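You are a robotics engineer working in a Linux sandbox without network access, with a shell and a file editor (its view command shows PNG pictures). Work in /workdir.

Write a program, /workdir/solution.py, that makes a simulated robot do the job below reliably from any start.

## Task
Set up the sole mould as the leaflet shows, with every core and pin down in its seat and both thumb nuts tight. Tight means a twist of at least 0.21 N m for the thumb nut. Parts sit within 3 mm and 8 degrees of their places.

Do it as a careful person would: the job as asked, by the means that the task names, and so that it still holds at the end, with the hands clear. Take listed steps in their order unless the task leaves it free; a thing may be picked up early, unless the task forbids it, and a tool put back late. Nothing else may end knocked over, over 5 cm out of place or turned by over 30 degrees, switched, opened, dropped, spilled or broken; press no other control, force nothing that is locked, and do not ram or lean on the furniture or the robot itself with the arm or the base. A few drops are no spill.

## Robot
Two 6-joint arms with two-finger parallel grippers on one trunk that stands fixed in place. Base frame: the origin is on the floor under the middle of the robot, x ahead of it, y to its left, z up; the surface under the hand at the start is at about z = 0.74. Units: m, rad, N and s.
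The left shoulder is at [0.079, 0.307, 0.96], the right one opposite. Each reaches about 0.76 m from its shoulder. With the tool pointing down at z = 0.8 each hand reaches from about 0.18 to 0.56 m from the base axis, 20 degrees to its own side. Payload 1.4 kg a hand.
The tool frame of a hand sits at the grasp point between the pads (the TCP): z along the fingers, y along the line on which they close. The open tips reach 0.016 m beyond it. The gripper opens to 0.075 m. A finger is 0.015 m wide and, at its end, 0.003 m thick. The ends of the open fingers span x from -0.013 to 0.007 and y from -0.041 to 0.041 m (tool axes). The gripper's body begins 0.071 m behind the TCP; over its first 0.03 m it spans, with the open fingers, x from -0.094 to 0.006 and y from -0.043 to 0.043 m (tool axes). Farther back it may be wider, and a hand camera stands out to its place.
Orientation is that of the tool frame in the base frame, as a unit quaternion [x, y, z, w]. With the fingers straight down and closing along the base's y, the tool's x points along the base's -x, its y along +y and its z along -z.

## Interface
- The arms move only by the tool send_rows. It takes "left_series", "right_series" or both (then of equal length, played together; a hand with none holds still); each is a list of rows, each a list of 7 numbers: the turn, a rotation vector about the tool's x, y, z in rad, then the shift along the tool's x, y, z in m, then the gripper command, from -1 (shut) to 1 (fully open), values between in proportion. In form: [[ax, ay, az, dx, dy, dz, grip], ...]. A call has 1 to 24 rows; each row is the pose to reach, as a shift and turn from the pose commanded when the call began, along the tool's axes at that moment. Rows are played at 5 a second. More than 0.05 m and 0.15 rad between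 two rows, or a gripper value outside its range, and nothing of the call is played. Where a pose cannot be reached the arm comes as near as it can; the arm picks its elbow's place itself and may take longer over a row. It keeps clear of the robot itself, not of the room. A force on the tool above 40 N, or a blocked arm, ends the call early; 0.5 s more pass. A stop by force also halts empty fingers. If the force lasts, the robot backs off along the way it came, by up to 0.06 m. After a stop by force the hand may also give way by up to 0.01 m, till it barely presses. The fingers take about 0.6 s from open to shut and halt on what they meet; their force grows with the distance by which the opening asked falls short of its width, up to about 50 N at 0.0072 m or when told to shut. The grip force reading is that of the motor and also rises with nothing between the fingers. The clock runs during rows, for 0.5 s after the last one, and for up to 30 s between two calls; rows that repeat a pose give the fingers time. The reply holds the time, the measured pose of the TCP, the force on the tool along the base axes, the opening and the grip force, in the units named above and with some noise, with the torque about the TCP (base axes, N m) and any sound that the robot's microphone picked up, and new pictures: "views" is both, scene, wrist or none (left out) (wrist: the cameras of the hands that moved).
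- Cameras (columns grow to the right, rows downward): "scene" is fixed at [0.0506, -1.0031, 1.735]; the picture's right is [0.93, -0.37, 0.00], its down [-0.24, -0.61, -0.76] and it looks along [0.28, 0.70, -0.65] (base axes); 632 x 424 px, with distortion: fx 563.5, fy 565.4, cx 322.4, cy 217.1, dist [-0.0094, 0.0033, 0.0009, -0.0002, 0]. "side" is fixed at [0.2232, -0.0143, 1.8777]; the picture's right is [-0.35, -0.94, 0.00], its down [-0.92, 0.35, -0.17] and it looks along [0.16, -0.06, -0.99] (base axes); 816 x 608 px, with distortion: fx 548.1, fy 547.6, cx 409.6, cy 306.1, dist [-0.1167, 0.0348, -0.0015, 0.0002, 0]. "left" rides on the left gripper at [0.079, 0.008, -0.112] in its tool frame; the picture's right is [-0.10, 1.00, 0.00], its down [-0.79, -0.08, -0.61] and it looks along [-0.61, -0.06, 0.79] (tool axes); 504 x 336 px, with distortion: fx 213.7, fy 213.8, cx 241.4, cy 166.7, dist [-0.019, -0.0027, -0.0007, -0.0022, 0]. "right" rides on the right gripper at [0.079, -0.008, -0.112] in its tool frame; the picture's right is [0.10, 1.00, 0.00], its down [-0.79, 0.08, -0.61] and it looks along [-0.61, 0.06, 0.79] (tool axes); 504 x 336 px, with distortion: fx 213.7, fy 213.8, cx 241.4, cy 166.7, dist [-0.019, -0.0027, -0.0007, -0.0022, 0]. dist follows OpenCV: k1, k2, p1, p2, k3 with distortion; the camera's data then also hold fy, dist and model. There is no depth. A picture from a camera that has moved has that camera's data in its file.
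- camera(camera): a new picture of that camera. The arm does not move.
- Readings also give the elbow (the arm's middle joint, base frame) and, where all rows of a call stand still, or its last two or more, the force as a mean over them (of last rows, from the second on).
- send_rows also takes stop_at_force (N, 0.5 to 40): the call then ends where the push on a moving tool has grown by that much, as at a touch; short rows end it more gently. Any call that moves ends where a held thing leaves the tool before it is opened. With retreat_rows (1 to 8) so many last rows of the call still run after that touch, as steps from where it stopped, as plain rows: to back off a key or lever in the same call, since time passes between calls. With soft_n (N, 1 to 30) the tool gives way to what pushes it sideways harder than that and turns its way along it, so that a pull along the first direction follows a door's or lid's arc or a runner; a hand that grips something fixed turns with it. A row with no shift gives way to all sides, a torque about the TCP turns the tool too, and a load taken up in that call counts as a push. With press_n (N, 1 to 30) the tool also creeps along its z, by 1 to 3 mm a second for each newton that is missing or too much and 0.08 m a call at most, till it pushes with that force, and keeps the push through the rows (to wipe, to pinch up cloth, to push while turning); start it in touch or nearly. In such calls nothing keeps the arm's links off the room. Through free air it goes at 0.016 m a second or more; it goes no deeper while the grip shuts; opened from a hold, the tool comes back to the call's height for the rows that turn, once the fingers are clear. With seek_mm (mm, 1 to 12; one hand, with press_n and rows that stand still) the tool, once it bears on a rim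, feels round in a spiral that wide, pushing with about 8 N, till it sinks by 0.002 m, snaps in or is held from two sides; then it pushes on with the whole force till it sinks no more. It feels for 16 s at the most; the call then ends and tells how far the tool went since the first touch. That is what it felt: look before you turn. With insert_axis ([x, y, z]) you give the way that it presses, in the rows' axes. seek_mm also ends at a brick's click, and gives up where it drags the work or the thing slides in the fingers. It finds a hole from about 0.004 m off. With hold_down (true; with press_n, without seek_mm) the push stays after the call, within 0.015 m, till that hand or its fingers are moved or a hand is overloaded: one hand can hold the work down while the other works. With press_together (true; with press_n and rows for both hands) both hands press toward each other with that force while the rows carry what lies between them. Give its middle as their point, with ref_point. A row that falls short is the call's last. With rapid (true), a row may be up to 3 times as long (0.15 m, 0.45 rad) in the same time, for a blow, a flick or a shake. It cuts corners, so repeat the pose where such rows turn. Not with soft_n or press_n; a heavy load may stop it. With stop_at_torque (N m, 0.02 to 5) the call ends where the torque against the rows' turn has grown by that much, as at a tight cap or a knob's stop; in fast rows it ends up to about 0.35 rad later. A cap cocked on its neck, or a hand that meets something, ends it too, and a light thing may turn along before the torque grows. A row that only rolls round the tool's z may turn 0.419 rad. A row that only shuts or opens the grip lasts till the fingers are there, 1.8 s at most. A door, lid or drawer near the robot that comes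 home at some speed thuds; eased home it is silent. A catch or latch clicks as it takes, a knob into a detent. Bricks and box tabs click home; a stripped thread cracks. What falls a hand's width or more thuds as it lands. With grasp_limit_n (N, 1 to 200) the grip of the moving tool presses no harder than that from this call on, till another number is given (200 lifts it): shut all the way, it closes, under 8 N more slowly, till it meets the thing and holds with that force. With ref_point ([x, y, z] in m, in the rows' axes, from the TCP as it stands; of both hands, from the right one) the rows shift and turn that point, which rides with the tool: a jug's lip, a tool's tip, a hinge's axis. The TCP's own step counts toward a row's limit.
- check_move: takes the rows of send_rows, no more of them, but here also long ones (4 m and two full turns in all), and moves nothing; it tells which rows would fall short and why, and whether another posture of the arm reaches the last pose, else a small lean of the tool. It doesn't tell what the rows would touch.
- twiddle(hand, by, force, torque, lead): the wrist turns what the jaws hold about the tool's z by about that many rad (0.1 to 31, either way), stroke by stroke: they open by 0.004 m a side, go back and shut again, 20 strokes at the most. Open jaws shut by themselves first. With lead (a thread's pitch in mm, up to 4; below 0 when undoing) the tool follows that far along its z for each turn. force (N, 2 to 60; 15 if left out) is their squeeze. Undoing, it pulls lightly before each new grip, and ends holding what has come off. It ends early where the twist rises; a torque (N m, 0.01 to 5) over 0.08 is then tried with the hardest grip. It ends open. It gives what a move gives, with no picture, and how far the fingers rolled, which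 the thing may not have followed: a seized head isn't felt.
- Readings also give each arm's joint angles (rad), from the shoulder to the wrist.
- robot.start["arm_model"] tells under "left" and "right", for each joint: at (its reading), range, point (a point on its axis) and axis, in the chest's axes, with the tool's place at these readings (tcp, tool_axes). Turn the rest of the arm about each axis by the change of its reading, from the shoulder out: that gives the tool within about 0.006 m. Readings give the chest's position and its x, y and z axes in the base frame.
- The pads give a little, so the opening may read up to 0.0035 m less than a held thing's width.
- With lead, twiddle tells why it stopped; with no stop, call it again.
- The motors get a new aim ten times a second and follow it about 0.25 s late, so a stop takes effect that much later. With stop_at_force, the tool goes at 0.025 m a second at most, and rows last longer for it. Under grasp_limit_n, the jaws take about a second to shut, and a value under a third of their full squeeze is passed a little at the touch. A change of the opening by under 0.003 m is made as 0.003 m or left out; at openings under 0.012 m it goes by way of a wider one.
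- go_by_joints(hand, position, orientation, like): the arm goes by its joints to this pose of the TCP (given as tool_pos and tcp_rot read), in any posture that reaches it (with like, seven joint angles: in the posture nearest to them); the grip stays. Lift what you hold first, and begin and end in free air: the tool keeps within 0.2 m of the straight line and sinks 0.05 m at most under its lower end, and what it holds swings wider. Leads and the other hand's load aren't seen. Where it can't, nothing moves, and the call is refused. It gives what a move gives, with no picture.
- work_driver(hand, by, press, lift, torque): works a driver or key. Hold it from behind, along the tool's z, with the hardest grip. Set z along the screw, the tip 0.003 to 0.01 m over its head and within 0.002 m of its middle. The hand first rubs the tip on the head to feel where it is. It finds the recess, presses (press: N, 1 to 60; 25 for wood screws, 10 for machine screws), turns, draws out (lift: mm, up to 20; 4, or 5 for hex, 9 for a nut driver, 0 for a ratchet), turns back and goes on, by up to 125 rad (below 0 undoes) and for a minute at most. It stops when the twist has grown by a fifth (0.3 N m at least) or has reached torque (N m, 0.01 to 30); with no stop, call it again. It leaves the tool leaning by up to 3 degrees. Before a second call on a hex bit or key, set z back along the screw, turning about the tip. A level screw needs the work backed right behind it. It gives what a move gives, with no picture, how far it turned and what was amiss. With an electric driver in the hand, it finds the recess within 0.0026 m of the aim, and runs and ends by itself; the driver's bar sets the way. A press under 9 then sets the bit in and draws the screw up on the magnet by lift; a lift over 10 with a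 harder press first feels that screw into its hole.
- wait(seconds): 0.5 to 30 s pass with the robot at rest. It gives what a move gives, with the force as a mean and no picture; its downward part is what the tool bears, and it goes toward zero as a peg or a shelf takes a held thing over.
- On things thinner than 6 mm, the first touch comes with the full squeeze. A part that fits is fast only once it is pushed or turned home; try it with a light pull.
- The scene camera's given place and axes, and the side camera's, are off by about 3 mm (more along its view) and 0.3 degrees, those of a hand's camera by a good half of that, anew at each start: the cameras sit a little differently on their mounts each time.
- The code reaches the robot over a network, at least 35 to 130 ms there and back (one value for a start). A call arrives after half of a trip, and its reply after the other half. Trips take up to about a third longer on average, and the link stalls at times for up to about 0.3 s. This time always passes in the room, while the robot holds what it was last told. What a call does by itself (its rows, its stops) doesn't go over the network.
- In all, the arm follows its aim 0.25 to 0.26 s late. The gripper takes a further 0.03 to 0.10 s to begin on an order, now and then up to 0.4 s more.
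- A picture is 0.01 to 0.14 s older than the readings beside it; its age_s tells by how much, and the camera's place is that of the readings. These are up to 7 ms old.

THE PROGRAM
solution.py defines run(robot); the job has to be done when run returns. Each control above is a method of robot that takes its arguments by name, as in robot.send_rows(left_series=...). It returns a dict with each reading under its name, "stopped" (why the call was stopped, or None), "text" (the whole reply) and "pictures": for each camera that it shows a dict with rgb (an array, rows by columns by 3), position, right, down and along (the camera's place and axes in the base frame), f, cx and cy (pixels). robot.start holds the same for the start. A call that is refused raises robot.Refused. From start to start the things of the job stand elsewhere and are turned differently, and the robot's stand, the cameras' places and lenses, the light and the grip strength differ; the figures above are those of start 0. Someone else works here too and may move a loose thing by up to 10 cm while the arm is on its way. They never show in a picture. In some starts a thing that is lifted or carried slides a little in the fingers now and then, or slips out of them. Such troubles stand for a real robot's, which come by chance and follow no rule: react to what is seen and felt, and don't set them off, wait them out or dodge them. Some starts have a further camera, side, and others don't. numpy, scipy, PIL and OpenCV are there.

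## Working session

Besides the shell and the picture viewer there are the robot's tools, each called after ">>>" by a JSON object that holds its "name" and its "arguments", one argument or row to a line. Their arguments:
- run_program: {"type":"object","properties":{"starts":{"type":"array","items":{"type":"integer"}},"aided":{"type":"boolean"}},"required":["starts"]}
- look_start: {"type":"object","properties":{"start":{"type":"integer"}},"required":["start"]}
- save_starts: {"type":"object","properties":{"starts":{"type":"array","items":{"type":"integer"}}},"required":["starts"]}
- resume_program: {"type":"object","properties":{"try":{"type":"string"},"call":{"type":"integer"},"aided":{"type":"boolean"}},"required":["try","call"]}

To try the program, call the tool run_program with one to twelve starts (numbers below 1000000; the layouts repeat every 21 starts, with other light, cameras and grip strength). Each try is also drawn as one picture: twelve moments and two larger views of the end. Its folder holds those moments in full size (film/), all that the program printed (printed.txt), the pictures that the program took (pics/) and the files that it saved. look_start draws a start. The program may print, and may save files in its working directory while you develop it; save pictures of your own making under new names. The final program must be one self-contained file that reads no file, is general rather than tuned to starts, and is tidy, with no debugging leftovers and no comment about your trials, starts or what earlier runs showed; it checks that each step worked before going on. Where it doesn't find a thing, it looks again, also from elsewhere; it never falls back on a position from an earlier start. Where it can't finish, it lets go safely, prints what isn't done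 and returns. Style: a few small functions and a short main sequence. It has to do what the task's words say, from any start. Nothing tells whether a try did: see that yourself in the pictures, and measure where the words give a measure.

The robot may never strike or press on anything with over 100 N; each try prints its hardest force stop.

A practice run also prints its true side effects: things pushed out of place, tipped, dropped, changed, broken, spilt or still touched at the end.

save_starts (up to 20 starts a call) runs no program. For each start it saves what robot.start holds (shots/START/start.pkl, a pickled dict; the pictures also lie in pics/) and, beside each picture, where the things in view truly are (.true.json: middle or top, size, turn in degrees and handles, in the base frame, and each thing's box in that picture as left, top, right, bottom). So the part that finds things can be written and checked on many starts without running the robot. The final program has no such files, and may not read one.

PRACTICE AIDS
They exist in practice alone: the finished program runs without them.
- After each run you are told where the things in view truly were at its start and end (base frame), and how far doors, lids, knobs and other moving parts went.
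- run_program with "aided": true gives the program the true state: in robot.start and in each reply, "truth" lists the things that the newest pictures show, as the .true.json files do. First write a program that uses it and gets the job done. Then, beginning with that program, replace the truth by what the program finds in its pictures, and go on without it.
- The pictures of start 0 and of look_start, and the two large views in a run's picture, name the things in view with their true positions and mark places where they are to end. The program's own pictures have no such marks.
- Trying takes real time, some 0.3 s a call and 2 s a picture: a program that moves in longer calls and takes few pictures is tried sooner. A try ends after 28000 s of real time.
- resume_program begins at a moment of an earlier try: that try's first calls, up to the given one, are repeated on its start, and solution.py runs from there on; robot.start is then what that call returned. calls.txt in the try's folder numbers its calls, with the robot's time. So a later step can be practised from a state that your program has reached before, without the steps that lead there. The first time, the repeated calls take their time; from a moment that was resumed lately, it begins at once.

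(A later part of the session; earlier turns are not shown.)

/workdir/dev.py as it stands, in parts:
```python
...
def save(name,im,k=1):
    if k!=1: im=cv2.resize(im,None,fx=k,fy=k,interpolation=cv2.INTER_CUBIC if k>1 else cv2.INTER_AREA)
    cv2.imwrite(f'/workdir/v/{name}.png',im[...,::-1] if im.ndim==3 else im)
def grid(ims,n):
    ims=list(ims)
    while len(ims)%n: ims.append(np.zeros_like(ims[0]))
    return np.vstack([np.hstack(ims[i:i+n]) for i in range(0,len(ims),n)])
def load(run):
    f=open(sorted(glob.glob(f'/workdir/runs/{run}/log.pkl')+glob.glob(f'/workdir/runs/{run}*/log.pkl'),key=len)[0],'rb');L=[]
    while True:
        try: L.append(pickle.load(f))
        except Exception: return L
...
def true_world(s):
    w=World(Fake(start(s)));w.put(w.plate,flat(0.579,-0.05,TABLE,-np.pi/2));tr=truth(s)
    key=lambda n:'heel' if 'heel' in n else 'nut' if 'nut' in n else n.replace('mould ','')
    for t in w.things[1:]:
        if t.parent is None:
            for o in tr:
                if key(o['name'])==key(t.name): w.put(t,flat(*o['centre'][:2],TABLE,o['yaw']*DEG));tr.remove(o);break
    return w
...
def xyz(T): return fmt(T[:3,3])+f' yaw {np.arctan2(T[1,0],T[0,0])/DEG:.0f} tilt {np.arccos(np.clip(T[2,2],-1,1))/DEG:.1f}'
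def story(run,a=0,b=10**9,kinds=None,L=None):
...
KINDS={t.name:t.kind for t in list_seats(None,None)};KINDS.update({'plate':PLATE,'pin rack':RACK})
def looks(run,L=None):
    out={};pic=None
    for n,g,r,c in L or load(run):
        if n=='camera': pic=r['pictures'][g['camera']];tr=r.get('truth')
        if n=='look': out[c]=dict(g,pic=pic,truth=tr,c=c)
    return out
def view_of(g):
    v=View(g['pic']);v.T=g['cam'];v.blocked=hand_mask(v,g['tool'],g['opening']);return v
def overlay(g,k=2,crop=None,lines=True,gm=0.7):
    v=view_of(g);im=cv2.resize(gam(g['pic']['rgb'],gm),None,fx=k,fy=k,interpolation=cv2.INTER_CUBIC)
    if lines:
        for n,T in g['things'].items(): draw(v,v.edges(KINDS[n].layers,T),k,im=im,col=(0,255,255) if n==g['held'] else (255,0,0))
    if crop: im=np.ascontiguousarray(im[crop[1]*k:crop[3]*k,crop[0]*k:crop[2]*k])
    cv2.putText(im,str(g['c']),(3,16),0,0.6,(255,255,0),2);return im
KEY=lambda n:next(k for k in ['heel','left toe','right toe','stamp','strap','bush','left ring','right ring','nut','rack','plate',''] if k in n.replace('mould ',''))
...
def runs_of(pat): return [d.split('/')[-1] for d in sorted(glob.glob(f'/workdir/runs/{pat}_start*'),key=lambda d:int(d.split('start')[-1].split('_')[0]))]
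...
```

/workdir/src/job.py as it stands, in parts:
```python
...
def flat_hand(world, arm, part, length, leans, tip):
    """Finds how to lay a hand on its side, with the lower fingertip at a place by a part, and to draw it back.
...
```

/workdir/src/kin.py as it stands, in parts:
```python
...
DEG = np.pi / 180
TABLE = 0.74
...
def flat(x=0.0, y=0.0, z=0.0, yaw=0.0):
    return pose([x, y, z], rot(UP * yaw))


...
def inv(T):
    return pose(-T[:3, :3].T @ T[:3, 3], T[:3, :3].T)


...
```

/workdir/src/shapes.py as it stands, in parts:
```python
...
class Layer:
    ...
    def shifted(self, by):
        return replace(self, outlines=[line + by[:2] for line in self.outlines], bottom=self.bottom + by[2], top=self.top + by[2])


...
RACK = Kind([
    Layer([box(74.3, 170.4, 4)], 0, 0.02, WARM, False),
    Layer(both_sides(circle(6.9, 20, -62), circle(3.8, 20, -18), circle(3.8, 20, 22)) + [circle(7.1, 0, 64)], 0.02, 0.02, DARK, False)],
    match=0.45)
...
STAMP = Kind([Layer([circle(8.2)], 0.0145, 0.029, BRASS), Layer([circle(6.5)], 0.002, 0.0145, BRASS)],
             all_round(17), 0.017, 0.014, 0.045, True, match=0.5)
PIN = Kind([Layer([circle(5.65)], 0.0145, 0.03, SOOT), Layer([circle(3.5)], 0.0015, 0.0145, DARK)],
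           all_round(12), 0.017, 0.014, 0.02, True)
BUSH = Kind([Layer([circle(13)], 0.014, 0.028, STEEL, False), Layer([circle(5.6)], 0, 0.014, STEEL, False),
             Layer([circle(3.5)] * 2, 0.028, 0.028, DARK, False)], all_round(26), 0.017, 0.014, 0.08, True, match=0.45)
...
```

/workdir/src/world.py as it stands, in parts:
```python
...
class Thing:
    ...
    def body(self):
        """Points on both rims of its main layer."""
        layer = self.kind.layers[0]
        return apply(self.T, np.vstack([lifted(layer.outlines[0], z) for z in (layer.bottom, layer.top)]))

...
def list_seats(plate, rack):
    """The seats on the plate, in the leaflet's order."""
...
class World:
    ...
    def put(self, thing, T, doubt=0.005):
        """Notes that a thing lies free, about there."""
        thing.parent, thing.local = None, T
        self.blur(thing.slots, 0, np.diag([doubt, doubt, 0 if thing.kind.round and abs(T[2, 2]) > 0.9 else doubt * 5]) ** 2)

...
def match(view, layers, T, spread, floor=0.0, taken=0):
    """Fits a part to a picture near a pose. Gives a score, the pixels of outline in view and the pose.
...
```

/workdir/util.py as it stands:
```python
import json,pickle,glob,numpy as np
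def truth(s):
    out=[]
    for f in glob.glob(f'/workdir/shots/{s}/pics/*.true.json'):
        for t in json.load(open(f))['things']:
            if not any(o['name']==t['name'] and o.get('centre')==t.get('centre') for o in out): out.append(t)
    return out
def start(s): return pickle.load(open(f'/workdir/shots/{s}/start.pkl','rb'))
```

View /workdir/runs/019_start50/film.png

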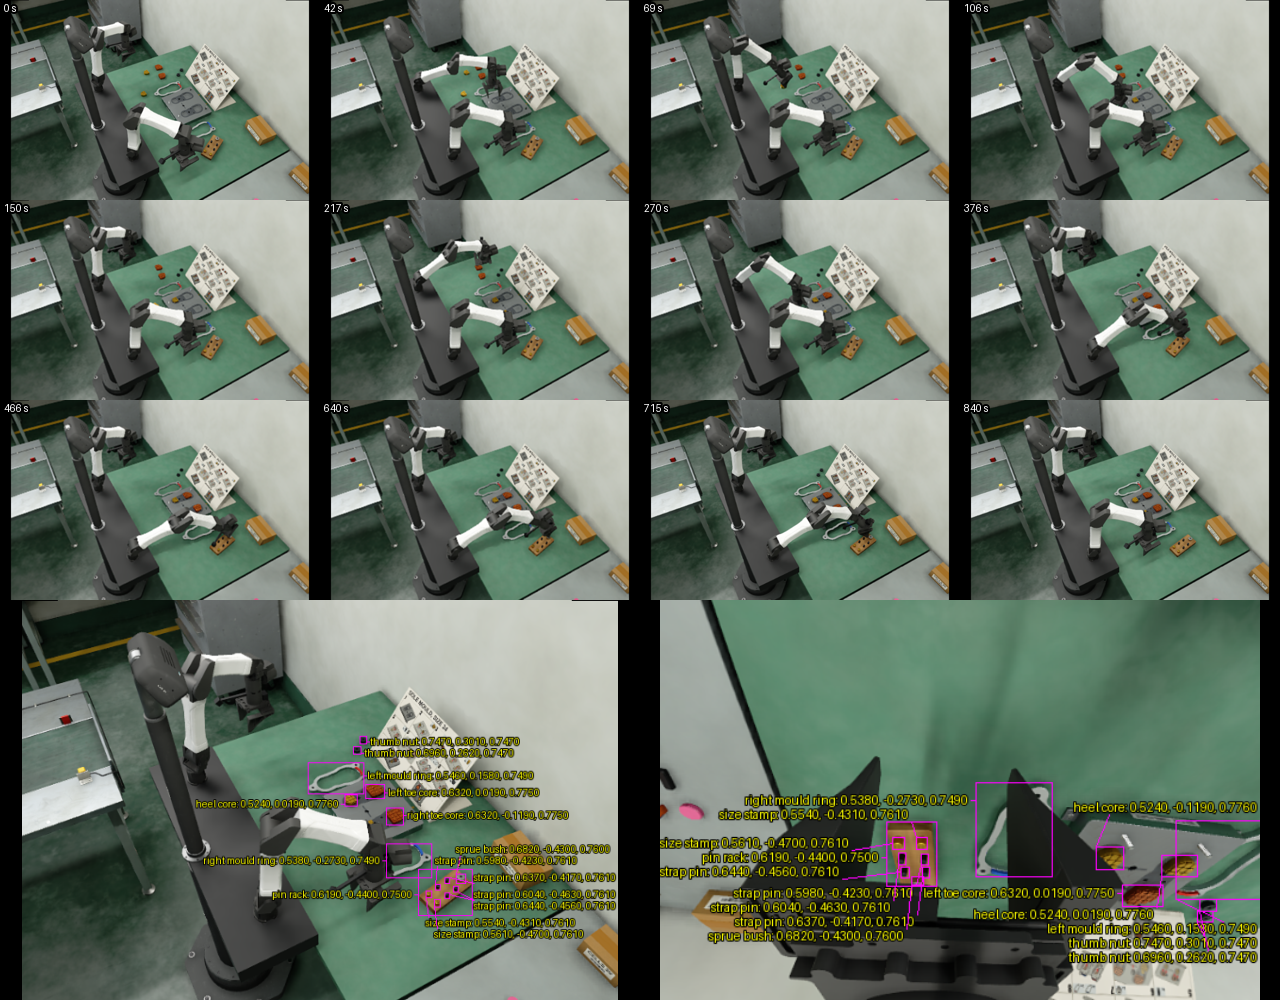

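```bash
cd /workdir; python3 - <<'E'
exec(open('dev.py').read())
L=load('019_start50')
story('019_start50',196,222,'plan state look learn trim trouble miss',L)
for c,g in looks('',L).items():
    r=[o for o in g['truth'] or [] if 'rack' in o['name']]
    if r and c<330: print(c,r[0]['centre'],r[0]['yaw'], xyz(g['things']['pin rack']) if 'pin rack' in g['things'] else '')
E
```

```text
196 learn plate sur 1 sh 0.50 len 227 [-0.0 -0.3 -0.1 0.8 2.5 -0.7]
196 learn pin rack sur 2 sh 0.65 len 692 [0.2 -0.4 -0.4 1.5 0.3 -1.2]
196 learn right ring sur 4 sh 0.84 len 652 [-0.0 0.5 0.0 0.9 3.2 -0.1]
196 look right ['plate', 'pin rack', 'right ring']
196 trim error=[-7.5 -0.8 -12.4 6.8 29.1 1.2]
197 state r [605.6 -372.3 790.9] q [-140 867 -68 96 57 -30] lag [1 9 2 10 -10 3] 34.7
198 learn plate sur 0 sh 0.57 len 230 [-0.3 0.1 -0.1 0.2 0.8 0.4]
198 learn pin rack sur 3 sh 0.67 len 702 [0.7 0.2 -0.1 -0.2 -0.5 0.3]
198 learn right ring sur 2 sh 0.82 len 647 [-0.0 0.4 -0.1 0.2 1.4 -0.1]
198 look right ['plate', 'pin rack', 'right ring']
198 trim error=[-7.8 -0.3 -12.5 -0.6 32.3 -8.2]
199 state r [605.4 -373.2 791.0] q [-140 867 -68 96 55 -30] lag [0 10 -1 10 -4 1] 34.7
200 learn plate sur 0 sh 0.55 len 229 [-0.1 0.1 0.3 0.9 1.0 0.0]
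200 learn pin rack sur 1 sh 0.67 len 697 [0.4 0.0 -0.2 0.3 -0.6 0.2]
200 learn right ring sur 1 sh 0.81 len 636 [-0.1 0.3 -0.0 0.8 1.2 0.3]
200 look right ['plate', 'pin rack', 'right ring']
200 trim error=[-7.6 0.2 -12.6 1.6 31.7 -6.3]
201 state r [605.4 -374.9 791.3] q [-142 867 -70 99 53 -30] lag [2 9 1 8 -2 1] 34.7
202 learn plate sur 1 sh 0.53 len 229 [0.6 -0.9 0.1 0.6 0.8 -2.4]
202 learn pin rack sur 5 sh 0.66 len 697 [-0.1 -1.0 -0.2 0.1 -0.3 -2.1]
202 learn right ring sur 0 sh 0.83 len 650 [-0.1 0.1 0.0 0.8 0.6 1.0]
202 look right ['plate', 'pin rack', 'right ring']
202 trim error=[-7.8 0.6 -12.5 3.1 31.4 -4.7]
203 state r [605.5 -373.5 791.2] q [-141 867 -70 98 51 -29] lag [0 10 -1 10 -1 1] 34.7
204 learn plate sur 0 sh 0.54 len 224 [-0.3 0.3 0.0 0.3 0.8 0.8]
204 learn pin rack sur 0 sh 0.67 len 700 [0.2 0.1 -0.1 -0.0 -0.8 -0.4]
204 learn right ring sur 1 sh 0.82 len 642 [-0.1 0.2 0.0 0.5 0.9 0.3]
204 look right ['plate', 'pin rack', 'right ring']
204 trim error=[-7.8 0.6 -12.4 4.3 31.6 -3.9]
205 state r [606.0 -374.3 791.0] q [-141 869 -73 99 49 -28] lag [1 8 2 9 -0 0] 34.7
206 learn plate sur 0 sh 0.47 len 227 [0.2 -0.4 -0.1 0.2 0.6 -1.0]
206 learn pin rack sur 2 sh 0.66 len 694 [0.3 -0.2 -0.2 0.4 -0.8 -1.2]
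206 learn right ring sur 0 sh 0.84 len 640 [-0.0 0.2 -0.1 0.2 0.7 0.2]
206 look right ['plate', 'pin rack', 'right ring']
206 trim error=[-8.1 0.8 -12.3 5.7 31.3 -2.5]
207 state r [606.4 -374.2 790.7] q [-140 871 -75 98 44 -27] lag [-0 8 1 11 3 -1] 34.7
208 learn plate sur 0 sh 0.52 len 207 [0.0 0.0 0.2 0.5 -0.5 0.0]
208 learn pin rack sur 0 sh 0.67 len 692 [0.1 -0.2 0.0 0.8 -0.6 -0.2]
208 learn right ring sur 1 sh 0.82 len 638 [-0.1 0.2 0.0 0.6 0.3 1.2]
208 look right ['plate', 'pin rack', 'right ring']
208 trim error=[-8.3 0.9 -12.4 8.9 31.0 1.9]
209 state r [606.8 -375.5 791.1] q [-141 872 -80 103 41 -25] lag [2 7 6 7 1 -1] 34.7
210 learn plate sur 0 sh 0.54 len 210 [0.4 -0.6 0.1 0.6 0.5 -1.6]
210 learn pin rack sur 4 sh 0.67 len 695 [-0.1 -1.0 -0.0 0.1 -1.3 -2.7]
210 learn right ring sur 0 sh 0.83 len 636 [-0.1 0.1 -0.0 0.6 0.7 0.7]
210 look right ['plate', 'pin rack', 'right ring']
210 trim error=[-8.7 1.0 -12.4 9.0 29.0 2.0]
210 trouble thing=right size stamp text=row 2 steps farther than a row can; nothing moved
210 plan right size stamp right lean 40 head 240 cost 5.6 True
211 state r [608.4 -374.6 840.1] q [-141 784 -135 241 42 -25] lag [-0 -37 -15 25 -2 -1] 34.7
212 state r [601.7 -373.2 842.4] q [-142 767 -125 271 46 -25] lag [-5 -35 24 29 19 -3] 34.7
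213 learn plate sur 0 sh 0.53 len 267 [-0.9 0.2 0.6 2.1 0.5 1.0]
213 learn pin rack sur 0 sh 0.53 len 421 [0.0 -0.1 0.2 -1.7 -2.0 0.2]
213 learn right ring sur 0 sh 0.87 len 566 [-0.3 -0.1 0.2 0.1 0.6 2.5]
213 look right ['plate', 'pin rack', 'right ring']
214 state r [599.2 -373.2 806.3] q [-141 830 -84 183 45 -26] lag [-2 30 26 -25 14 -1] 34.7
215 learn plate sur 0 sh 0.55 len 239 [-0.1 -0.1 -0.1 0.0 0.4 -0.1]
215 learn pin rack sur 2 sh 0.71 len 658 [0.6 -0.2 0.1 -2.0 -0.9 -0.2]
215 learn right ring sur 0 sh 0.84 len 652 [0.0 0.1 0.1 0.9 1.9 0.0]
215 look right ['plate', 'pin rack', 'right ring']
216 state r [605.5 -374.6 790.7] q [-141 870 -74 105 46 -26] lag [-2 47 35 -23 14 -1] 34.7
217 learn plate sur 1 sh 0.54 len 215 [-0.0 -0.3 -0.3 0.1 1.8 -0.7]
217 learn pin rack sur 3 sh 0.67 len 693 [0.5 -0.4 -0.2 0.1 -0.6 -2.4]
217 learn right ring sur 2 sh 0.81 len 647 [-0.2 0.2 0.0 1.1 2.7 0.1]
217 look right ['plate', 'pin rack', 'right ring']
217 trim error=[-7.1 0.9 -12.4 7.3 26.5 1.9]
218 state r [606.4 -373.9 790.9] q [-140 871 -77 103 44 -27] lag [-1 8 3 10 1 1] 34.7
219 learn plate sur 0 sh 0.54 len 213 [-0.2 0.1 0.3 0.9 0.7 0.3]
219 learn pin rack sur 7 sh 0.64 len 710 [1.0 0.5 -0.2 1.0 -2.1 -0.3]
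219 learn right ring sur 1 sh 0.83 len 625 [-0.1 0.1 -0.0 0.5 1.9 0.2]
219 look right ['plate', 'pin rack', 'right ring']
219 trim error=[-7.8 1.0 -12.3 7.4 28.2 2.1]
220 state r [606.5 -373.9 791.1] q [-139 873 -81 106 44 -26] lag [-0 8 2 9 -1 0] 34.7
221 learn plate sur 0 sh 0.50 len 211 [-0.4 0.2 -0.1 0.1 0.8 0.7]
221 learn pin rack sur 2 sh 0.67 len 701 [0.5 0.3 -0.2 1.1 -0.6 -0.1]
221 learn right ring sur 2 sh 0.82 len 634 [-0.2 0.2 -0.1 0.4 1.7 0.9]
221 look right ['plate', 'pin rack', 'right ring']
221 trim error=[-8.0 1.0 -12.3 7.5 27.0 1.3]
222 state r [606.9 -375.0 791.1] q [-139 877 -91 117 43 -25] lag [1 6 9 2 -0 -0] 34.7
6 [0.551, -0.419, 0.75] -63.0 
8 [0.551, -0.419, 0.75] -63.0 
14 [0.551, -0.419, 0.75] -63.0 
16 [0.551, -0.419, 0.75] -63.0 
19 [0.551, -0.419, 0.75] -63.0 [557.0 -417.3 740.0] yaw 117 tilt 0.0
21 [0.551, -0.419, 0.75] -63.0 [557.0 -416.7 740.0] yaw 117 tilt 0.0
25 [0.551, -0.419, 0.75] -63.0 [557.0 -417.1 740.0] yaw 117 tilt 0.0
27 [0.551, -0.419, 0.75] -63.0 [557.0 -417.1 740.0] yaw 117 tilt 0.0
29 [0.551, -0.419, 0.75] -63.0 [556.0 -418.1 740.0] yaw 117 tilt 0.0
31 [0.551, -0.419, 0.75] -63.0 [555.9 -418.1 740.0] yaw 117 tilt 0.0
33 [0.551, -0.419, 0.75] -63.0 [555.9 -418.1 740.0] yaw 117 tilt 0.0
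35 [0.551, -0.419, 0.75] -63.0 [555.9 -418.0 740.0] yaw 117 tilt 0.0
37 [0.551, -0.419, 0.75] -63.0 [555.8 -418.0 740.0] yaw 117 tilt 0.0
50 [0.551, -0.419, 0.75] -63.0 [555.4 -417.9 740.0] yaw 117 tilt 0.0
52 [0.551, -0.419, 0.75] -63.0 [555.4 -417.9 740.0] yaw 117 tilt 0.0
54 [0.551, -0.419, 0.75] -63.0 [555.3 -418.0 740.0] yaw 117 tilt 0.0
56 [0.551, -0.419, 0.75] -63.0 [555.3 -418.0 740.0] yaw 117 tilt 0.0
58 [0.551, -0.419, 0.75] -63.0 [555.3 -418.0 740.0] yaw 117 tilt 0.0
61 [0.551, -0.419, 0.75] -63.0 [555.2 -418.0 740.0] yaw 117 tilt 0.0
80 [0.551, -0.419, 0.75] -63.0 [555.4 -417.7 740.0] yaw 117 tilt 0.0
82 [0.551, -0.419, 0.75] -63.0 [555.4 -417.7 740.0] yaw 117 tilt 0.0
84 [0.551, -0.419, 0.75] -63.0 [555.4 -417.7 740.0] yaw 117 tilt 0.0
100 [0.551, -0.419, 0.75] -63.0 [555.7 -417.5 740.0] yaw 117 tilt 0.0
102 [0.551, -0.419, 0.75] -63.0 [555.7 -417.5 740.0] yaw 117 tilt 0.0
104 [0.551, -0.419, 0.75] -63.0 [555.7 -417.6 740.0] yaw 117 tilt 0.0
106 [0.551, -0.419, 0.75] -63.0 [555.7 -417.6 740.0] yaw 117 tilt 0.0
108 [0.551, -0.419, 0.75] -63.0 [555.7 -417.6 740.0] yaw 117 tilt 0.0
110 [0.551, -0.419, 0.75] -63.0 [555.7 -417.6 740.0] yaw 117 tilt 0.0
113 [0.551, -0.419, 0.75] -63.0 [555.7 -417.6 740.0] yaw 117 tilt 0.0
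116 [0.551, -0.419, 0.75] -63.0 [555.7 -417.6 740.0] yaw 117 tilt 0.0
120 [0.551, -0.419, 0.75] -63.0 [556.0 -417.5 740.0] yaw 117 tilt 0.0
122 [0.551, -0.419, 0.75] -63.0 [556.0 -417.5 740.0] yaw 117 tilt 0.0
124 [0.551, -0.419, 0.75] -63.0 [556.0 -417.5 740.0] yaw 117 tilt 0.0
126 [0.551, -0.419, 0.75] -63.0 [556.0 -417.5 740.0] yaw 117 tilt 0.0
128 [0.551, -0.419, 0.75] -63.0 [556.1 -417.5 740.0] yaw 117 tilt 0.0
130 [0.551, -0.419, 0.75] -63.0 [556.1 -417.5 740.0] yaw 117 tilt 0.0
149 [0.551, -0.419, 0.75] -63.0 [555.8 -417.5 740.0] yaw 117 tilt 0.0
151 [0.551, -0.419, 0.75] -63.0 [555.9 -417.4 740.0] yaw 117 tilt 0.0
153 [0.551, -0.419, 0.75] -63.0 [555.8 -417.5 740.0] yaw 117 tilt 0.0
155 [0.551, -0.419, 0.75] -63.0 [555.9 -417.5 740.0] yaw 117 tilt 0.0
157 [0.551, -0.419, 0.75] -63.0 [555.9 -417.5 740.0] yaw 117 tilt 0.0
160 [0.551, -0.419, 0.75] -63.0 [555.9 -417.5 740.0] yaw 117 tilt 0.0
192 [0.551, -0.419, 0.75] -63.0 [556.1 -418.4 740.0] yaw 117 tilt 0.0
194 [0.551, -0.419, 0.75] -63.0 [556.4 -418.8 740.0] yaw 117 tilt 0.0
196 [0.551, -0.419, 0.75] -63.0 [556.6 -419.0 740.0] yaw 117 tilt 0.0
198 [0.551, -0.419, 0.75] -63.0 [556.7 -419.1 740.0] yaw 117 tilt 0.0
200 [0.551, -0.419, 0.75] -63.0 [556.8 -419.2 740.0] yaw 117 tilt 0.0
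202 [0.551, -0.419, 0.75] -63.0 [556.8 -419.2 740.0] yaw 117 tilt 0.0
204 [0.551, -0.419, 0.75] -63.0 [556.8 -419.2 740.0] yaw 117 tilt 0.0
206 [0.551, -0.419, 0.75] -63.0 [556.8 -419.3 740.0] yaw 117 tilt 0.0
208 [0.551, -0.419, 0.75] -63.0 [556.9 -419.3 740.0] yaw 117 tilt 0.0
210 [0.551, -0.419, 0.75] -63.0 [556.9 -419.3 740.0] yaw 117 tilt 0.0
213 [0.551, -0.419, 0.75] -63.0 [556.9 -419.3 740.0] yaw 117 tilt 0.0
215 [0.551, -0.419, 0.75] -63.0 [557.0 -419.3 740.0] yaw 117 tilt 0.0
217 [0.552, -0.419, 0.75] -63.0 [557.0 -419.3 740.0] yaw 117 tilt 0.0
219 [0.552, -0.419, 0.75] -63.0 [557.1 -419.4 740.0] yaw 117 tilt 0.0
221 [0.552, -0.419, 0.75] -63.0 [557.1 -419.4 740.0] yaw 117 tilt 0.0
223 [0.552, -0.419, 0.75] -63.0 [557.2 -419.4 740.0] yaw 117 tilt 0.0
225 [0.552, -0.419, 0.75] -63.0 [557.2 -419.4 740.0] yaw 117 tilt 0.0
227 [0.552, -0.419, 0.75] -63.0 [557.2 -419.4 740.0] yaw 117 tilt 0.0
229 [0.552, -0.419, 0.75] -63.0 [557.3 -419.4 740.0] yaw 117 tilt 0.0
231 [0.552, -0.419, 0.75] -63.0 [557.3 -419.4 740.0] yaw 117 tilt 0.0
233 [0.552, -0.419, 0.75] -63.0 [557.3 -419.4 740.0] yaw 117 tilt 0.0
235 [0.552, -0.419, 0.75] -63.0 [557.3 -419.4 740.0] yaw 117 tilt 0.0
237 [0.552, -0.419, 0.75] -63.0 [557.4 -419.5 740.0] yaw 117 tilt 0.0
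242 [0.552, -0.419, 0.75] -63.0 [557.4 -419.5 740.0] yaw 117 tilt 0.0
244 [0.552, -0.419, 0.75] -63.0 [557.5 -419.5 740.0] yaw 117 tilt 0.0
246 [0.557, -0.419, 0.75] -64.0 [561.0 -419.7 740.0] yaw 116 tilt 0.0
248 [0.566, -0.419, 0.75] -65.0 [568.6 -420.2 740.0] yaw 115 tilt 0.0
250 [0.573, -0.42, 0.75] -67.0 [575.3 -421.4 740.0] yaw 113 tilt 0.0
252 [0.581, -0.421, 0.75] -69.0 [581.8 -421.7 740.0] yaw 112 tilt 0.0
254 [0.587, -0.422, 0.75] -70.0 [587.0 -422.8 740.0] yaw 110 tilt 0.0
256 [0.593, -0.423, 0.75] -72.0 [592.4 -424.1 740.0] yaw 109 tilt 0.0
258 [0.6, -0.423, 0.75] -73.0 [599.0 -424.2 740.0] yaw 107 tilt 0.0
260 [0.607, -0.424, 0.75] -74.0 [605.3 -425.4 740.0] yaw 106 tilt 0.0
262 [0.612, -0.425, 0.75] -75.0 [610.2 -426.2 740.0] yaw 105 tilt 0.0
264 [0.616, -0.426, 0.75] -76.0 [614.2 -427.1 740.0] yaw 104 tilt 0.0
266 [0.62, -0.427, 0.75] -77.0 [618.0 -428.2 740.0] yaw 103 tilt 0.0
271 [0.625, -0.428, 0.75] -78.0 [622.9 -429.1 740.0] yaw 103 tilt 0.0
273 [0.625, -0.428, 0.75] -78.0 [622.7 -429.1 740.0] yaw 102 tilt 0.0
275 [0.625, -0.428, 0.75] -78.0 [622.8 -429.3 740.0] yaw 102 tilt 0.0
277 [0.625, -0.428, 0.75] -78.0 [622.8 -429.3 740.0] yaw 102 tilt 0.0
279 [0.625, -0.428, 0.75] -78.0 [622.8 -429.3 740.0] yaw 102 tilt 0.0
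281 [0.625, -0.428, 0.75] -78.0 [622.9 -429.3 740.0] yaw 102 tilt 0.0
283 [0.625, -0.428, 0.75] -78.0 [622.9 -429.3 740.0] yaw 102 tilt 0.0
285 [0.625, -0.428, 0.75] -78.0 [622.9 -429.3 740.0] yaw 102 tilt 0.0
287 [0.625, -0.428, 0.75] -78.0 [622.8 -429.3 740.0] yaw 102 tilt 0.0
289 [0.625, -0.428, 0.75] -78.0 [622.8 -429.3 740.0] yaw 102 tilt 0.0
291 [0.625, -0.428, 0.75] -78.0 [622.8 -429.3 740.0] yaw 102 tilt 0.0
293 [0.625, -0.428, 0.75] -78.0 [622.8 -429.3 740.0] yaw 102 tilt 0.0
296 [0.625, -0.428, 0.75] -78.0 [622.8 -429.3 740.0] yaw 102 tilt 0.0
298 [0.625, -0.428, 0.75] -78.0 [622.8 -429.4 740.0] yaw 102 tilt 0.0
300 [0.625, -0.428, 0.75] -78.0 [622.8 -429.4 740.0] yaw 102 tilt 0.0
302 [0.625, -0.428, 0.75] -78.0 [622.8 -429.4 740.0] yaw 102 tilt 0.0
304 [0.625, -0.428, 0.75] -78.0 [622.9 -429.4 740.0] yaw 102 tilt 0.0
306 [0.625, -0.428, 0.75] -78.0 [622.9 -429.4 740.0] yaw 102 tilt 0.0
308 [0.625, -0.428, 0.75] -78.0 [622.9 -429.4 740.0] yaw 102 tilt 0.0
310 [0.625, -0.428, 0.75] -78.0 [622.9 -429.4 740.0] yaw 102 tilt 0.0
312 [0.625, -0.428, 0.75] -78.0 [622.9 -429.4 740.0] yaw 102 tilt 0.0
314 [0.625, -0.428, 0.75] -78.0 [622.8 -429.4 740.0] yaw 102 tilt 0.0
317 [0.625, -0.428, 0.75] -78.0 [622.8 -429.5 740.0] yaw 102 tilt 0.0
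319 [0.625, -0.428, 0.75] -78.0 [622.8 -429.4 740.0] yaw 102 tilt 0.0
321 [0.625, -0.428, 0.75] -78.0 [622.8 -429.5 740.0] yaw 102 tilt 0.0
323 [0.625, -0.428, 0.75] -78.0 [622.8 -429.5 740.0] yaw 102 tilt 0.0
325 [0.625, -0.428, 0.75] -78.0 [622.8 -429.5 740.0] yaw 102 tilt 0.0
327 [0.625, -0.428, 0.75] -78.0 [622.8 -429.5 740.0] yaw 102 tilt 0.0
329 [0.625, -0.428, 0.75] -78.0 [622.8 -429.5 740.0] yaw 102 tilt 0.0
```

```bash
cd /workdir; python3 - <<'E'
exec(open('dev.py').read())
L=load('019_start50')
story('019_start50',0,22,'look detect learn miss',L)
LK=looks('',L)
save('a',grid([overlay(LK[16],2,lines=False),overlay(LK[194],2)],1))
E
```

```text
3 detect thing=plate T=[576.6 -49.5 740.0] yaw -90 tilt 0.0 score=0.926
3 detect thing=plate T=[576.6 -49.4 740.0] yaw -90 tilt 0.0 score=0.926
6 look right []
6 detect thing=plate T=[574.9 -58.7 740.0] yaw -92 tilt 0.0 score=0.819
6 learn plate sur 5 sh 0.82 len 1300 [1.3 0.8 -1.9 -9.3 43.4 0.0]
8 learn plate sur 3 sh 0.84 len 1140 [-0.3 -3.7 0.5 -9.5 0.3 -0.3]
8 look right ['plate']
10 learn plate sur 1 sh 0.94 len 1419 [0.9 0.1 0.1 -1.9 0.7 -6.9]
10 look right ['plate']
12 learn plate sur 0 sh 0.80 len 1491 [-0.6 0.9 0.0 2.9 1.8 1.4]
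12 look right ['plate']
14 learn plate sur 2 sh 0.91 len 1432 [-1.0 -0.5 -0.2 -3.6 5.0 -3.0]
14 look right ['plate']
16 look right []
16 detect thing=pin rack T=[559.7 -419.9 740.0] yaw 117 tilt 0.0 score=0.694
16 learn pin rack sur 7 sh 0.59 len 404 [0.0 3.1 8.4 -9.2 -8.7 -1.5]
16 detect thing=right ring T=[545.1 -278.1 740.0] yaw -90 tilt 0.0 score=0.954
16 detect thing=right ring T=[545.1 -278.1 740.0] yaw -90 tilt 0.0 score=0.954
16 learn right ring sur 8 sh 0.95 len 824 [0.3 0.7 -4.9 2.4 3.8 0.7]
19 learn plate sur 3 sh 0.94 len 739 [-6.5 -10.8 10.9 -25.7 -25.4 -25.9]
19 learn right ring sur 1 sh 1.00 len 265 [-1.0 1.4 -0.2 -1.2 -3.7 -1.6]
19 look left ['plate', 'right ring']
21 learn plate sur 2 sh 0.89 len 1330 [1.6 0.0 0.1 -6.9 -8.9 0.0]
21 look left ['plate']
```

View /workdir/v/a.png

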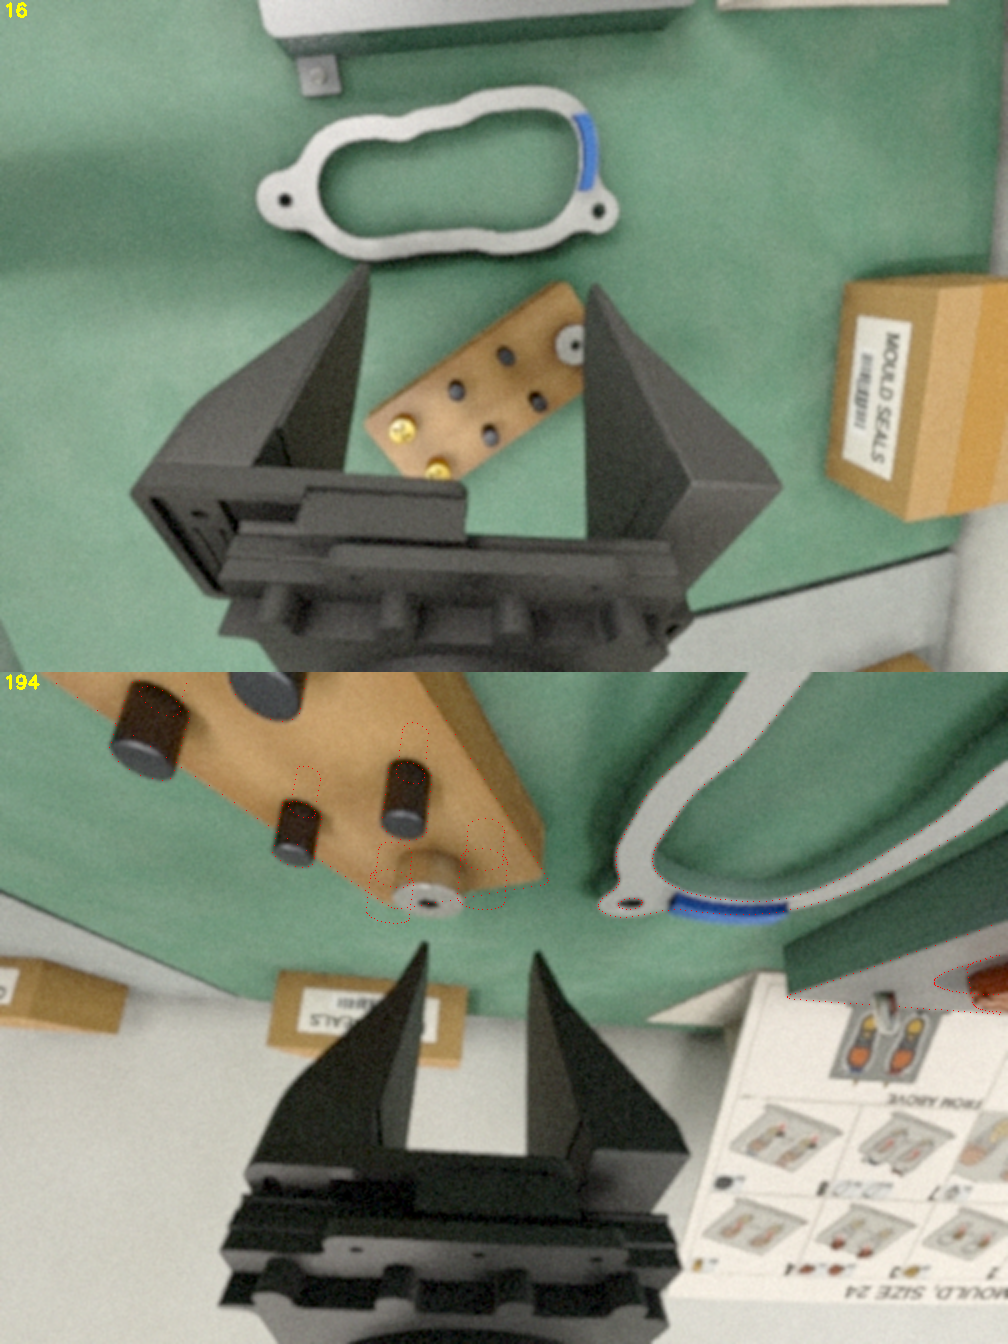

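```bash
cd /workdir; cat > exp/rival.py <<'E'
exec(open('dev.py').read())
def rack_layers(g):
    R=g['things']['pin rack'];ls=list(RACK.layers)
    for n,T in g['things'].items():
        loc=inv(R)@T
        if KINDS[n] in (STAMP,PIN,BUSH) and abs(loc[2,3]-0.006)<1e-6: ls+=[l.shifted(loc[:3,3]) for l in KINDS[n].layers]
    return ls
spread = np.diag([0.003, 0.003, 0.002, 0.005, 0.005, 0.15])
for run in runs_of(sys.argv[1]):
    L=load(run);LK=looks(run,L);out=[]
    det=[c for n,g,r,c in L if n=='detect' and g['thing']=='pin rack' and c in LK]
    plans=[c for n,g,r,c in L if n=='plan' and KEY(g['thing']) in('stamp','strap','bush')]
    cs=sorted(set(det))+[min(k for k in LK if k>c) for c in plans[:8]]
    for c in cs:
        g=LK[c];v=view_of(g)
        if c in det:
            T=[x['T'] for n,x,r,k in L if n=='detect' and x['thing']=='pin rack' and k==c]
            nxt=LK[min(k for k in LK if k>c)]['things'].get('pin rack',T[0])
            T=min(T,key=lambda t:np.abs(t-nxt).sum())
            g=dict(g,things={'pin rack':T,**{s.name:T@s.hole.local for s in list_seats(None,None) if s.hole}})
        ls=rack_layers(g);T=g['things']['pin rack']
        own=match(v,ls,T,spread)[0];riv=match(v,ls,T@flat(0,0.002,0,np.pi),spread)[0]
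        out.append(f"{'D' if c in det else ''}{own:.2f}/{own-riv:+.2f}")
    print(run,*out)
E
python3 exp/rival.py 019 & python3 exp/rival.py 017; wait
```

```text
019_start40 D0.66/+0.15 0.97/+0.34 0.94/+0.33 0.89/+0.40 0.91/+0.37 0.87/+0.41 0.95/+0.36 0.71/+0.37
019_start41
019_start42 D0.97/+0.22 0.96/+0.33 0.92/+0.32 0.92/+0.40 0.89/+0.39 0.92/+0.42 0.92/+0.40 0.71/+0.39
019_start43 D0.98/+0.23 0.85/+0.28 0.87/+0.32 0.92/+0.42 0.91/+0.40 0.88/+0.41 0.90/+0.42 0.78/+0.41
019_start44 D0.70/+0.24 0.91/+0.27 0.97/+0.32 0.91/+0.39 0.91/+0.41 0.94/+0.46 0.89/+0.41 0.77/+0.37
019_start45 D0.99/+0.14 0.95/+0.32 0.95/+0.33 0.88/+0.37 0.89/+0.39 0.92/+0.43 0.90/+0.40 0.79/+0.40
019_start46 D0.99/+0.19 0.95/+0.31 0.96/+0.34 0.93/+0.42 0.91/+0.39 0.85/+0.43 0.92/+0.39 0.63/+0.39
019_start47 D0.71/+0.23 0.99/+0.34 0.96/+0.35 0.89/+0.37 0.91/+0.38 0.84/+0.44 0.94/+0.38 0.76/+0.38
019_start48 D0.98/+0.17 0.94/+0.30 0.96/+0.33 0.80/+0.36 0.89/+0.40 0.91/+0.41 0.82/+0.40 0.75/+0.36
019_start49 D0.98/+0.19 0.97/+0.32 0.96/+0.34 0.85/+0.41 0.89/+0.39 0.91/+0.40 0.88/+0.49 0.77/+0.38
019_start50 D0.69/+0.11 0.17/-0.11 0.14/-0.11 0.24/-0.09 0.10/-0.10 0.07/-0.13 0.08/-0.09 0.11/-0.11 0.11/-0.11
019_start51 D0.99/+0.17 0.95/+0.30 0.93/+0.33 0.86/+0.33 0.88/+0.38 0.89/+0.41 0.84/+0.38 0.71/+0.34
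017_start18 D0.99/+0.19 0.96/+0.31 0.90/+0.30 0.90/+0.38 0.90/+0.40 0.91/+0.38 0.87/+0.40 0.78/+0.36
017_start20 D0.98/+0.18 0.79/+0.25 0.79/+0.25 0.85/+0.36 0.88/+0.36 0.89/+0.37 0.88/+0.41 0.70/+0.35 0.17/+0.00
017_start21 D0.98/+0.21 0.93/+0.32 0.90/+0.33 0.94/+0.41 0.90/+0.41 0.93/+0.44 0.92/+0.41 0.72/+0.41
017_start23 D0.99/+0.21 0.86/+0.28 0.84/+0.30 0.89/+0.39 0.91/+0.41 0.94/+0.44 0.88/+0.41 0.77/+0.38
017_start24 D0.98/+0.17 0.96/+0.29 0.95/+0.33 0.89/+0.39 0.92/+0.43 0.93/+0.44 0.92/+0.45 0.77/+0.40
017_start25 D0.97/+0.18 0.90/+0.28 0.91/+0.34 0.91/+0.41 0.90/+0.43 0.87/+0.45 0.92/+0.40 0.67/+0.37
017_start26 D0.73/+0.23 0.89/+0.27 0.64/+0.10 0.00/+0.00 0.86/+0.20 0.91/+0.28 0.90/+0.33 0.89/+0.37 0.89/+0.40
017_start27 D0.98/+0.18 0.94/+0.30 0.96/+0.35 0.90/+0.41 0.89/+0.39 0.92/+0.40 0.84/+0.41 0.77/+0.37
017_start28 D0.97/+0.22 0.96/+0.33 0.95/+0.33 0.87/+0.33 0.90/+0.38 0.92/+0.40 0.91/+0.54 0.72/+0.36
017_start30 D0.98/+0.15 0.88/+0.29 0.90/+0.32 0.93/+0.41 0.90/+0.42 0.92/+0.44 0.89/+0.42 0.79/+0.41
017_start34 D0.76/+0.10 0.96/+0.32 0.96/+0.35 0.91/+0.42 0.93/+0.38 0.88/+0.40 0.96/+0.35 0.74/+0.39
017_start35 D0.98/+0.21 0.96/+0.32 0.91/+0.34 0.87/+0.34 0.91/+0.38 0.93/+0.41 0.90/+0.39 0.72/+0.38
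```

```bash
cd /workdir; python3 - <<'E'
exec(open('dev.py').read())
L=load('019_start43');LK=looks('',L);g=LK[max(LK)]
for n,T in g['things'].items(): 
    if 'nut' in n or n=='plate': print(n,xyz(T))
L=load('019_start41');LK=looks('',L)
story('019_start41',160,213,'plan took trouble found look',L)
cs=[c for c in LK if c>172][:6]
save('a',grid([overlay(LK[c],1,lines=False) for c in cs],3))
for c in cs: print(c,[ (o['centre'],o['yaw'],o['tilt']) for o in LK[c]['truth'] if 'right toe' in o['name']])
E
```

```text
plate [585.4 -49.8 740.0] yaw -90 tilt 0.0
left thumb nut [798.0 241.9 740.0] yaw 71 tilt 0.0
right thumb nut [483.5 19.5 784.0] yaw -90 tilt 0.0
160 look left ['right toe core', 'left ring', 'left thumb nut', 'right thumb nut']
162 look left ['right toe core', 'left thumb nut', 'right thumb nut']
164 look left ['right toe core', 'left thumb nut', 'right thumb nut']
166 look left ['right toe core', 'left thumb nut', 'right thumb nut']
166 took thing=right toe core local=[-5.3 0.0 23.2] yaw 180 tilt 178.7
168 look left ['left thumb nut', 'right thumb nut']
170 STOPPED stopped in row 9 (left hand): the held thing left the tool; the commanded pose is now the measured one
172 trouble thing=right toe core text=it slipped out of the fingers
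174 look left ['plate', 'left ring']
176 look left ['plate', 'left ring', 'right thumb nut']
178 look left ['plate', 'left ring']
182 look left ['left ring', 'left thumb nut', 'right thumb nut']
184 look left ['plate', 'left ring', 'left thumb nut', 'right thumb nut']
186 look left ['left thumb nut', 'right thumb nut']
189 look right ['right ring']
191 look right ['plate', 'right ring']
193 look right ['right ring']
196 look left ['left ring', 'left thumb nut', 'right thumb nut']
198 look left ['plate']
200 look left ['left ring', 'right thumb nut']
202 look left ['plate', 'right ring']
204 look left ['plate', 'left ring']
206 look left ['plate']
209 look right ['right ring']
211 look right ['plate', 'right ring']
213 look right ['right ring']
213 trouble thing=right toe core text=it is nowhere to be seen
174 [([0.624, 0.184, 0.759], 14.0, 25)]
176 [([0.624, 0.184, 0.759], 14.0, 25)]
178 [([0.624, 0.184, 0.759], 14.0, 25)]
182 [([0.624, 0.184, 0.759], 14.0, 25)]
184 [([0.624, 0.184, 0.759], 14.0, 25)]
186 [([0.624, 0.184, 0.759], 14.0, 25)]
```

View /workdir/v/a.png

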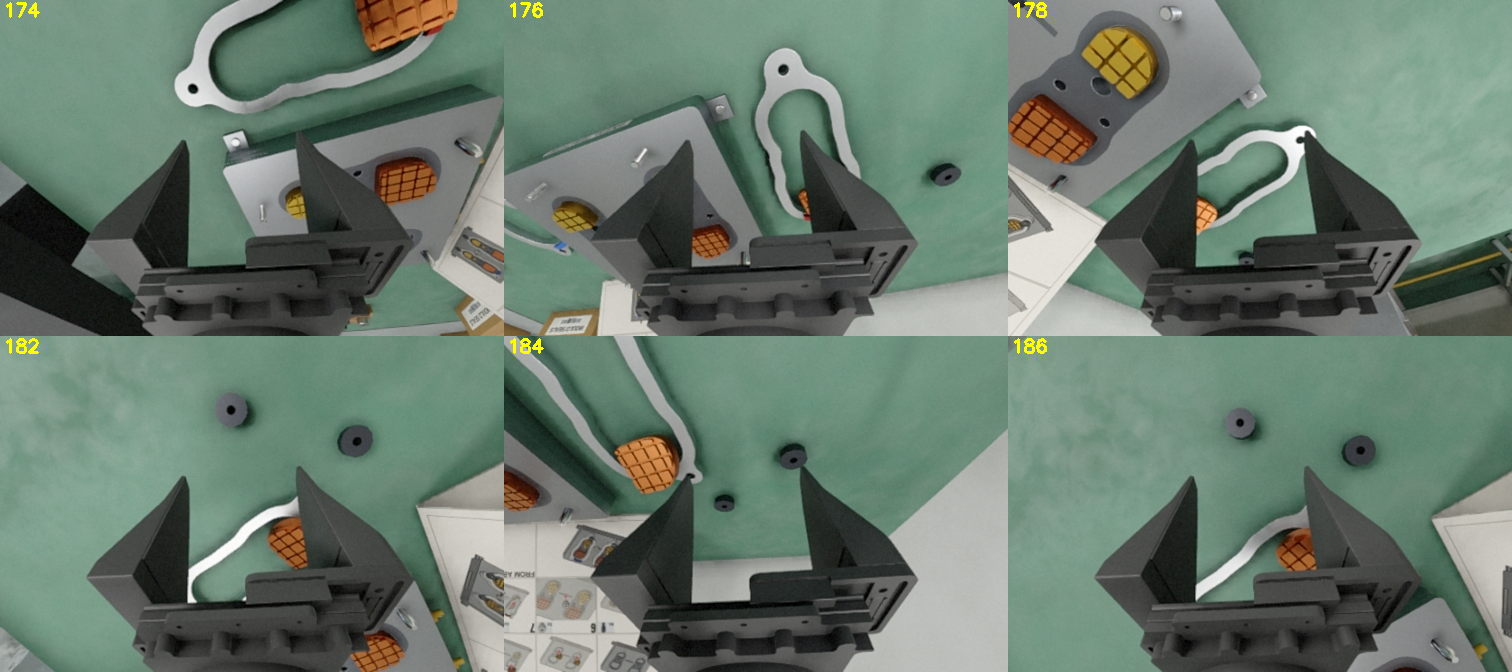

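```bash
cd /workdir; python3 - <<'E'
exec(open('dev.py').read())
w=true_world(1);arm=w.arms[0];nut=w.parts[-1]
for p in w.parts[:-1]: p.local=None
for x in (0.77,0.78,0.79,0.798,0.81,0.82,0.83):
    w.put(nut,flat(x,0.242,TABLE));top=nut.body[:,2].max()
    arm.jaws=0;length=np.linalg.norm((nut.place-arm.base)[:2])-0.6
    h,a=flat_hand(w,arm,nut,length,np.arange(50,71,4)*DEG,lambda r:(r+0.009,top-0.004))
    arm.jaws=0.022
    res=[(l,flat_hand(w,arm,nut,0.05,[l*DEG],lambda r:(0.006-r,TABLE))[0] is not None) for l in (56,58,60,62,64,66,68)]
    print(x,None if h is None else np.arccos(-h[2,2])/DEG,res)
for pat in ('014','015','016','017','019'):
  for run in runs_of(pat):
    L=load(run);o=[];th=None
    for n,g,r,c in L:
        if n=='look': th=g['things']
        if n=='drag': o.append(f"{g['lean']:.0f}{'P' if g['pinch'] else ''}")
    if o: print(run,*o,end=' | ')
E
```

```text
0.77 54.00000000000001 [(56, True), (58, True), (60, True), (62, True), (64, False), (66, False), (68, False)]
0.78 62.00000000000001 [(56, True), (58, True), (60, True), (62, True), (64, False), (66, False), (68, False)]
0.79 None [(56, True), (58, True), (60, True), (62, True), (64, False), (66, False), (68, False)]
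0.798 None [(56, True), (58, True), (60, True), (62, True), (64, False), (66, False), (68, False)]
0.81 None [(56, False), (58, False), (60, True), (62, True), (64, False), (66, False), (68, False)]
0.82 None [(56, False), (58, False), (60, False), (62, False), (64, False), (66, False), (68, False)]
0.83 None [(56, False), (58, False), (60, False), (62, False), (64, False), (66, False), (68, False)]
016_start2 50 | 016_start19 131 | 017_start21 58 | 017_start23 50 50 | 017_start24 50 50 | 017_start26 54 | 017_start28 50 | 017_start30 50 | 017_start34 50 | 017_start35 58 | 019_start40 58 | 019_start42 62 | 019_start44 50 50 | 019_start45 50 | 019_start47 54 | 019_start49 50 | 019_start51 50 | 
```

>>> {"name": "save_starts", "arguments": {
  "starts": [52,53,54,55,56,57,58,59,60,61,62,63,64,65,66,67,68,69,70,71]
}}

```text
shots/52: start.pkl, pics/000_scene.true.json, pics/000_right.true.json, pics/000_left.true.json, pics/000_side.true.json
shots/53: start.pkl, pics/000_scene.true.json, pics/000_right.true.json, pics/000_left.true.json, pics/000_side.true.json
shots/54: start.pkl, pics/000_scene.true.json, pics/000_right.true.json, pics/000_left.true.json, pics/000_side.true.json
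shots/55: start.pkl, pics/000_scene.true.json, pics/000_right.true.json, pics/000_left.true.json, pics/000_side.true.json
shots/56: start.pkl, pics/000_scene.true.json, pics/000_right.true.json, pics/000_left.true.json, pics/000_side.true.json
shots/57: start.pkl, pics/000_scene.true.json, pics/000_right.true.json, pics/000_left.true.json, pics/000_side.true.json
shots/58: start.pkl, pics/000_scene.true.json, pics/000_right.true.json, pics/000_left.true.json, pics/000_side.true.json
shots/59: start.pkl, pics/000_scene.true.json, pics/000_right.true.json, pics/000_left.true.json, pics/000_side.true.json
shots/60: start.pkl, pics/000_scene.true.json, pics/000_right.true.json, pics/000_left.true.json, pics/000_side.true.json
shots/61: start.pkl, pics/000_scene.true.json, pics/000_right.true.json, pics/000_left.true.json, pics/000_side.true.json
shots/62: start.pkl, pics/000_scene.true.json, pics/000_right.true.json, pics/000_left.true.json, pics/000_side.true.json
shots/63: start.pkl, pics/000_scene.true.json, pics/000_right.true.json, pics/000_left.true.json, pics/000_side.true.json
shots/64: start.pkl, pics/000_scene.true.json, pics/000_right.true.json, pics/000_left.true.json, pics/000_side.true.json
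shots/65: start.pkl, pics/000_scene.true.json, pics/000_right.true.json, pics/000_left.true.json, pics/000_side.true.json
shots/66: start.pkl, pics/000_scene.true.json, pics/000_right.true.json, pics/000_left.true.json, pics/000_side.true.json
shots/67: start.pkl, pics/000_scene.true.json, pics/000_right.true.json, pics/000_left.true.json, pics/000_side.true.json
shots/68: start.pkl, pics/000_scene.true.json, pics/000_right.true.json, pics/000_left.true.json, pics/000_side.true.json
shots/69: start.pkl, pics/000_scene.true.json, pics/000_right.true.json, pics/000_left.true.json, pics/000_side.true.json
shots/70: start.pkl, pics/000_scene.true.json, pics/000_right.true.json, pics/000_left.true.json, pics/000_side.true.json
shots/71: start.pkl, pics/000_scene.true.json, pics/000_right.true.json, pics/000_left.true.json, pics/000_side.true.json
```

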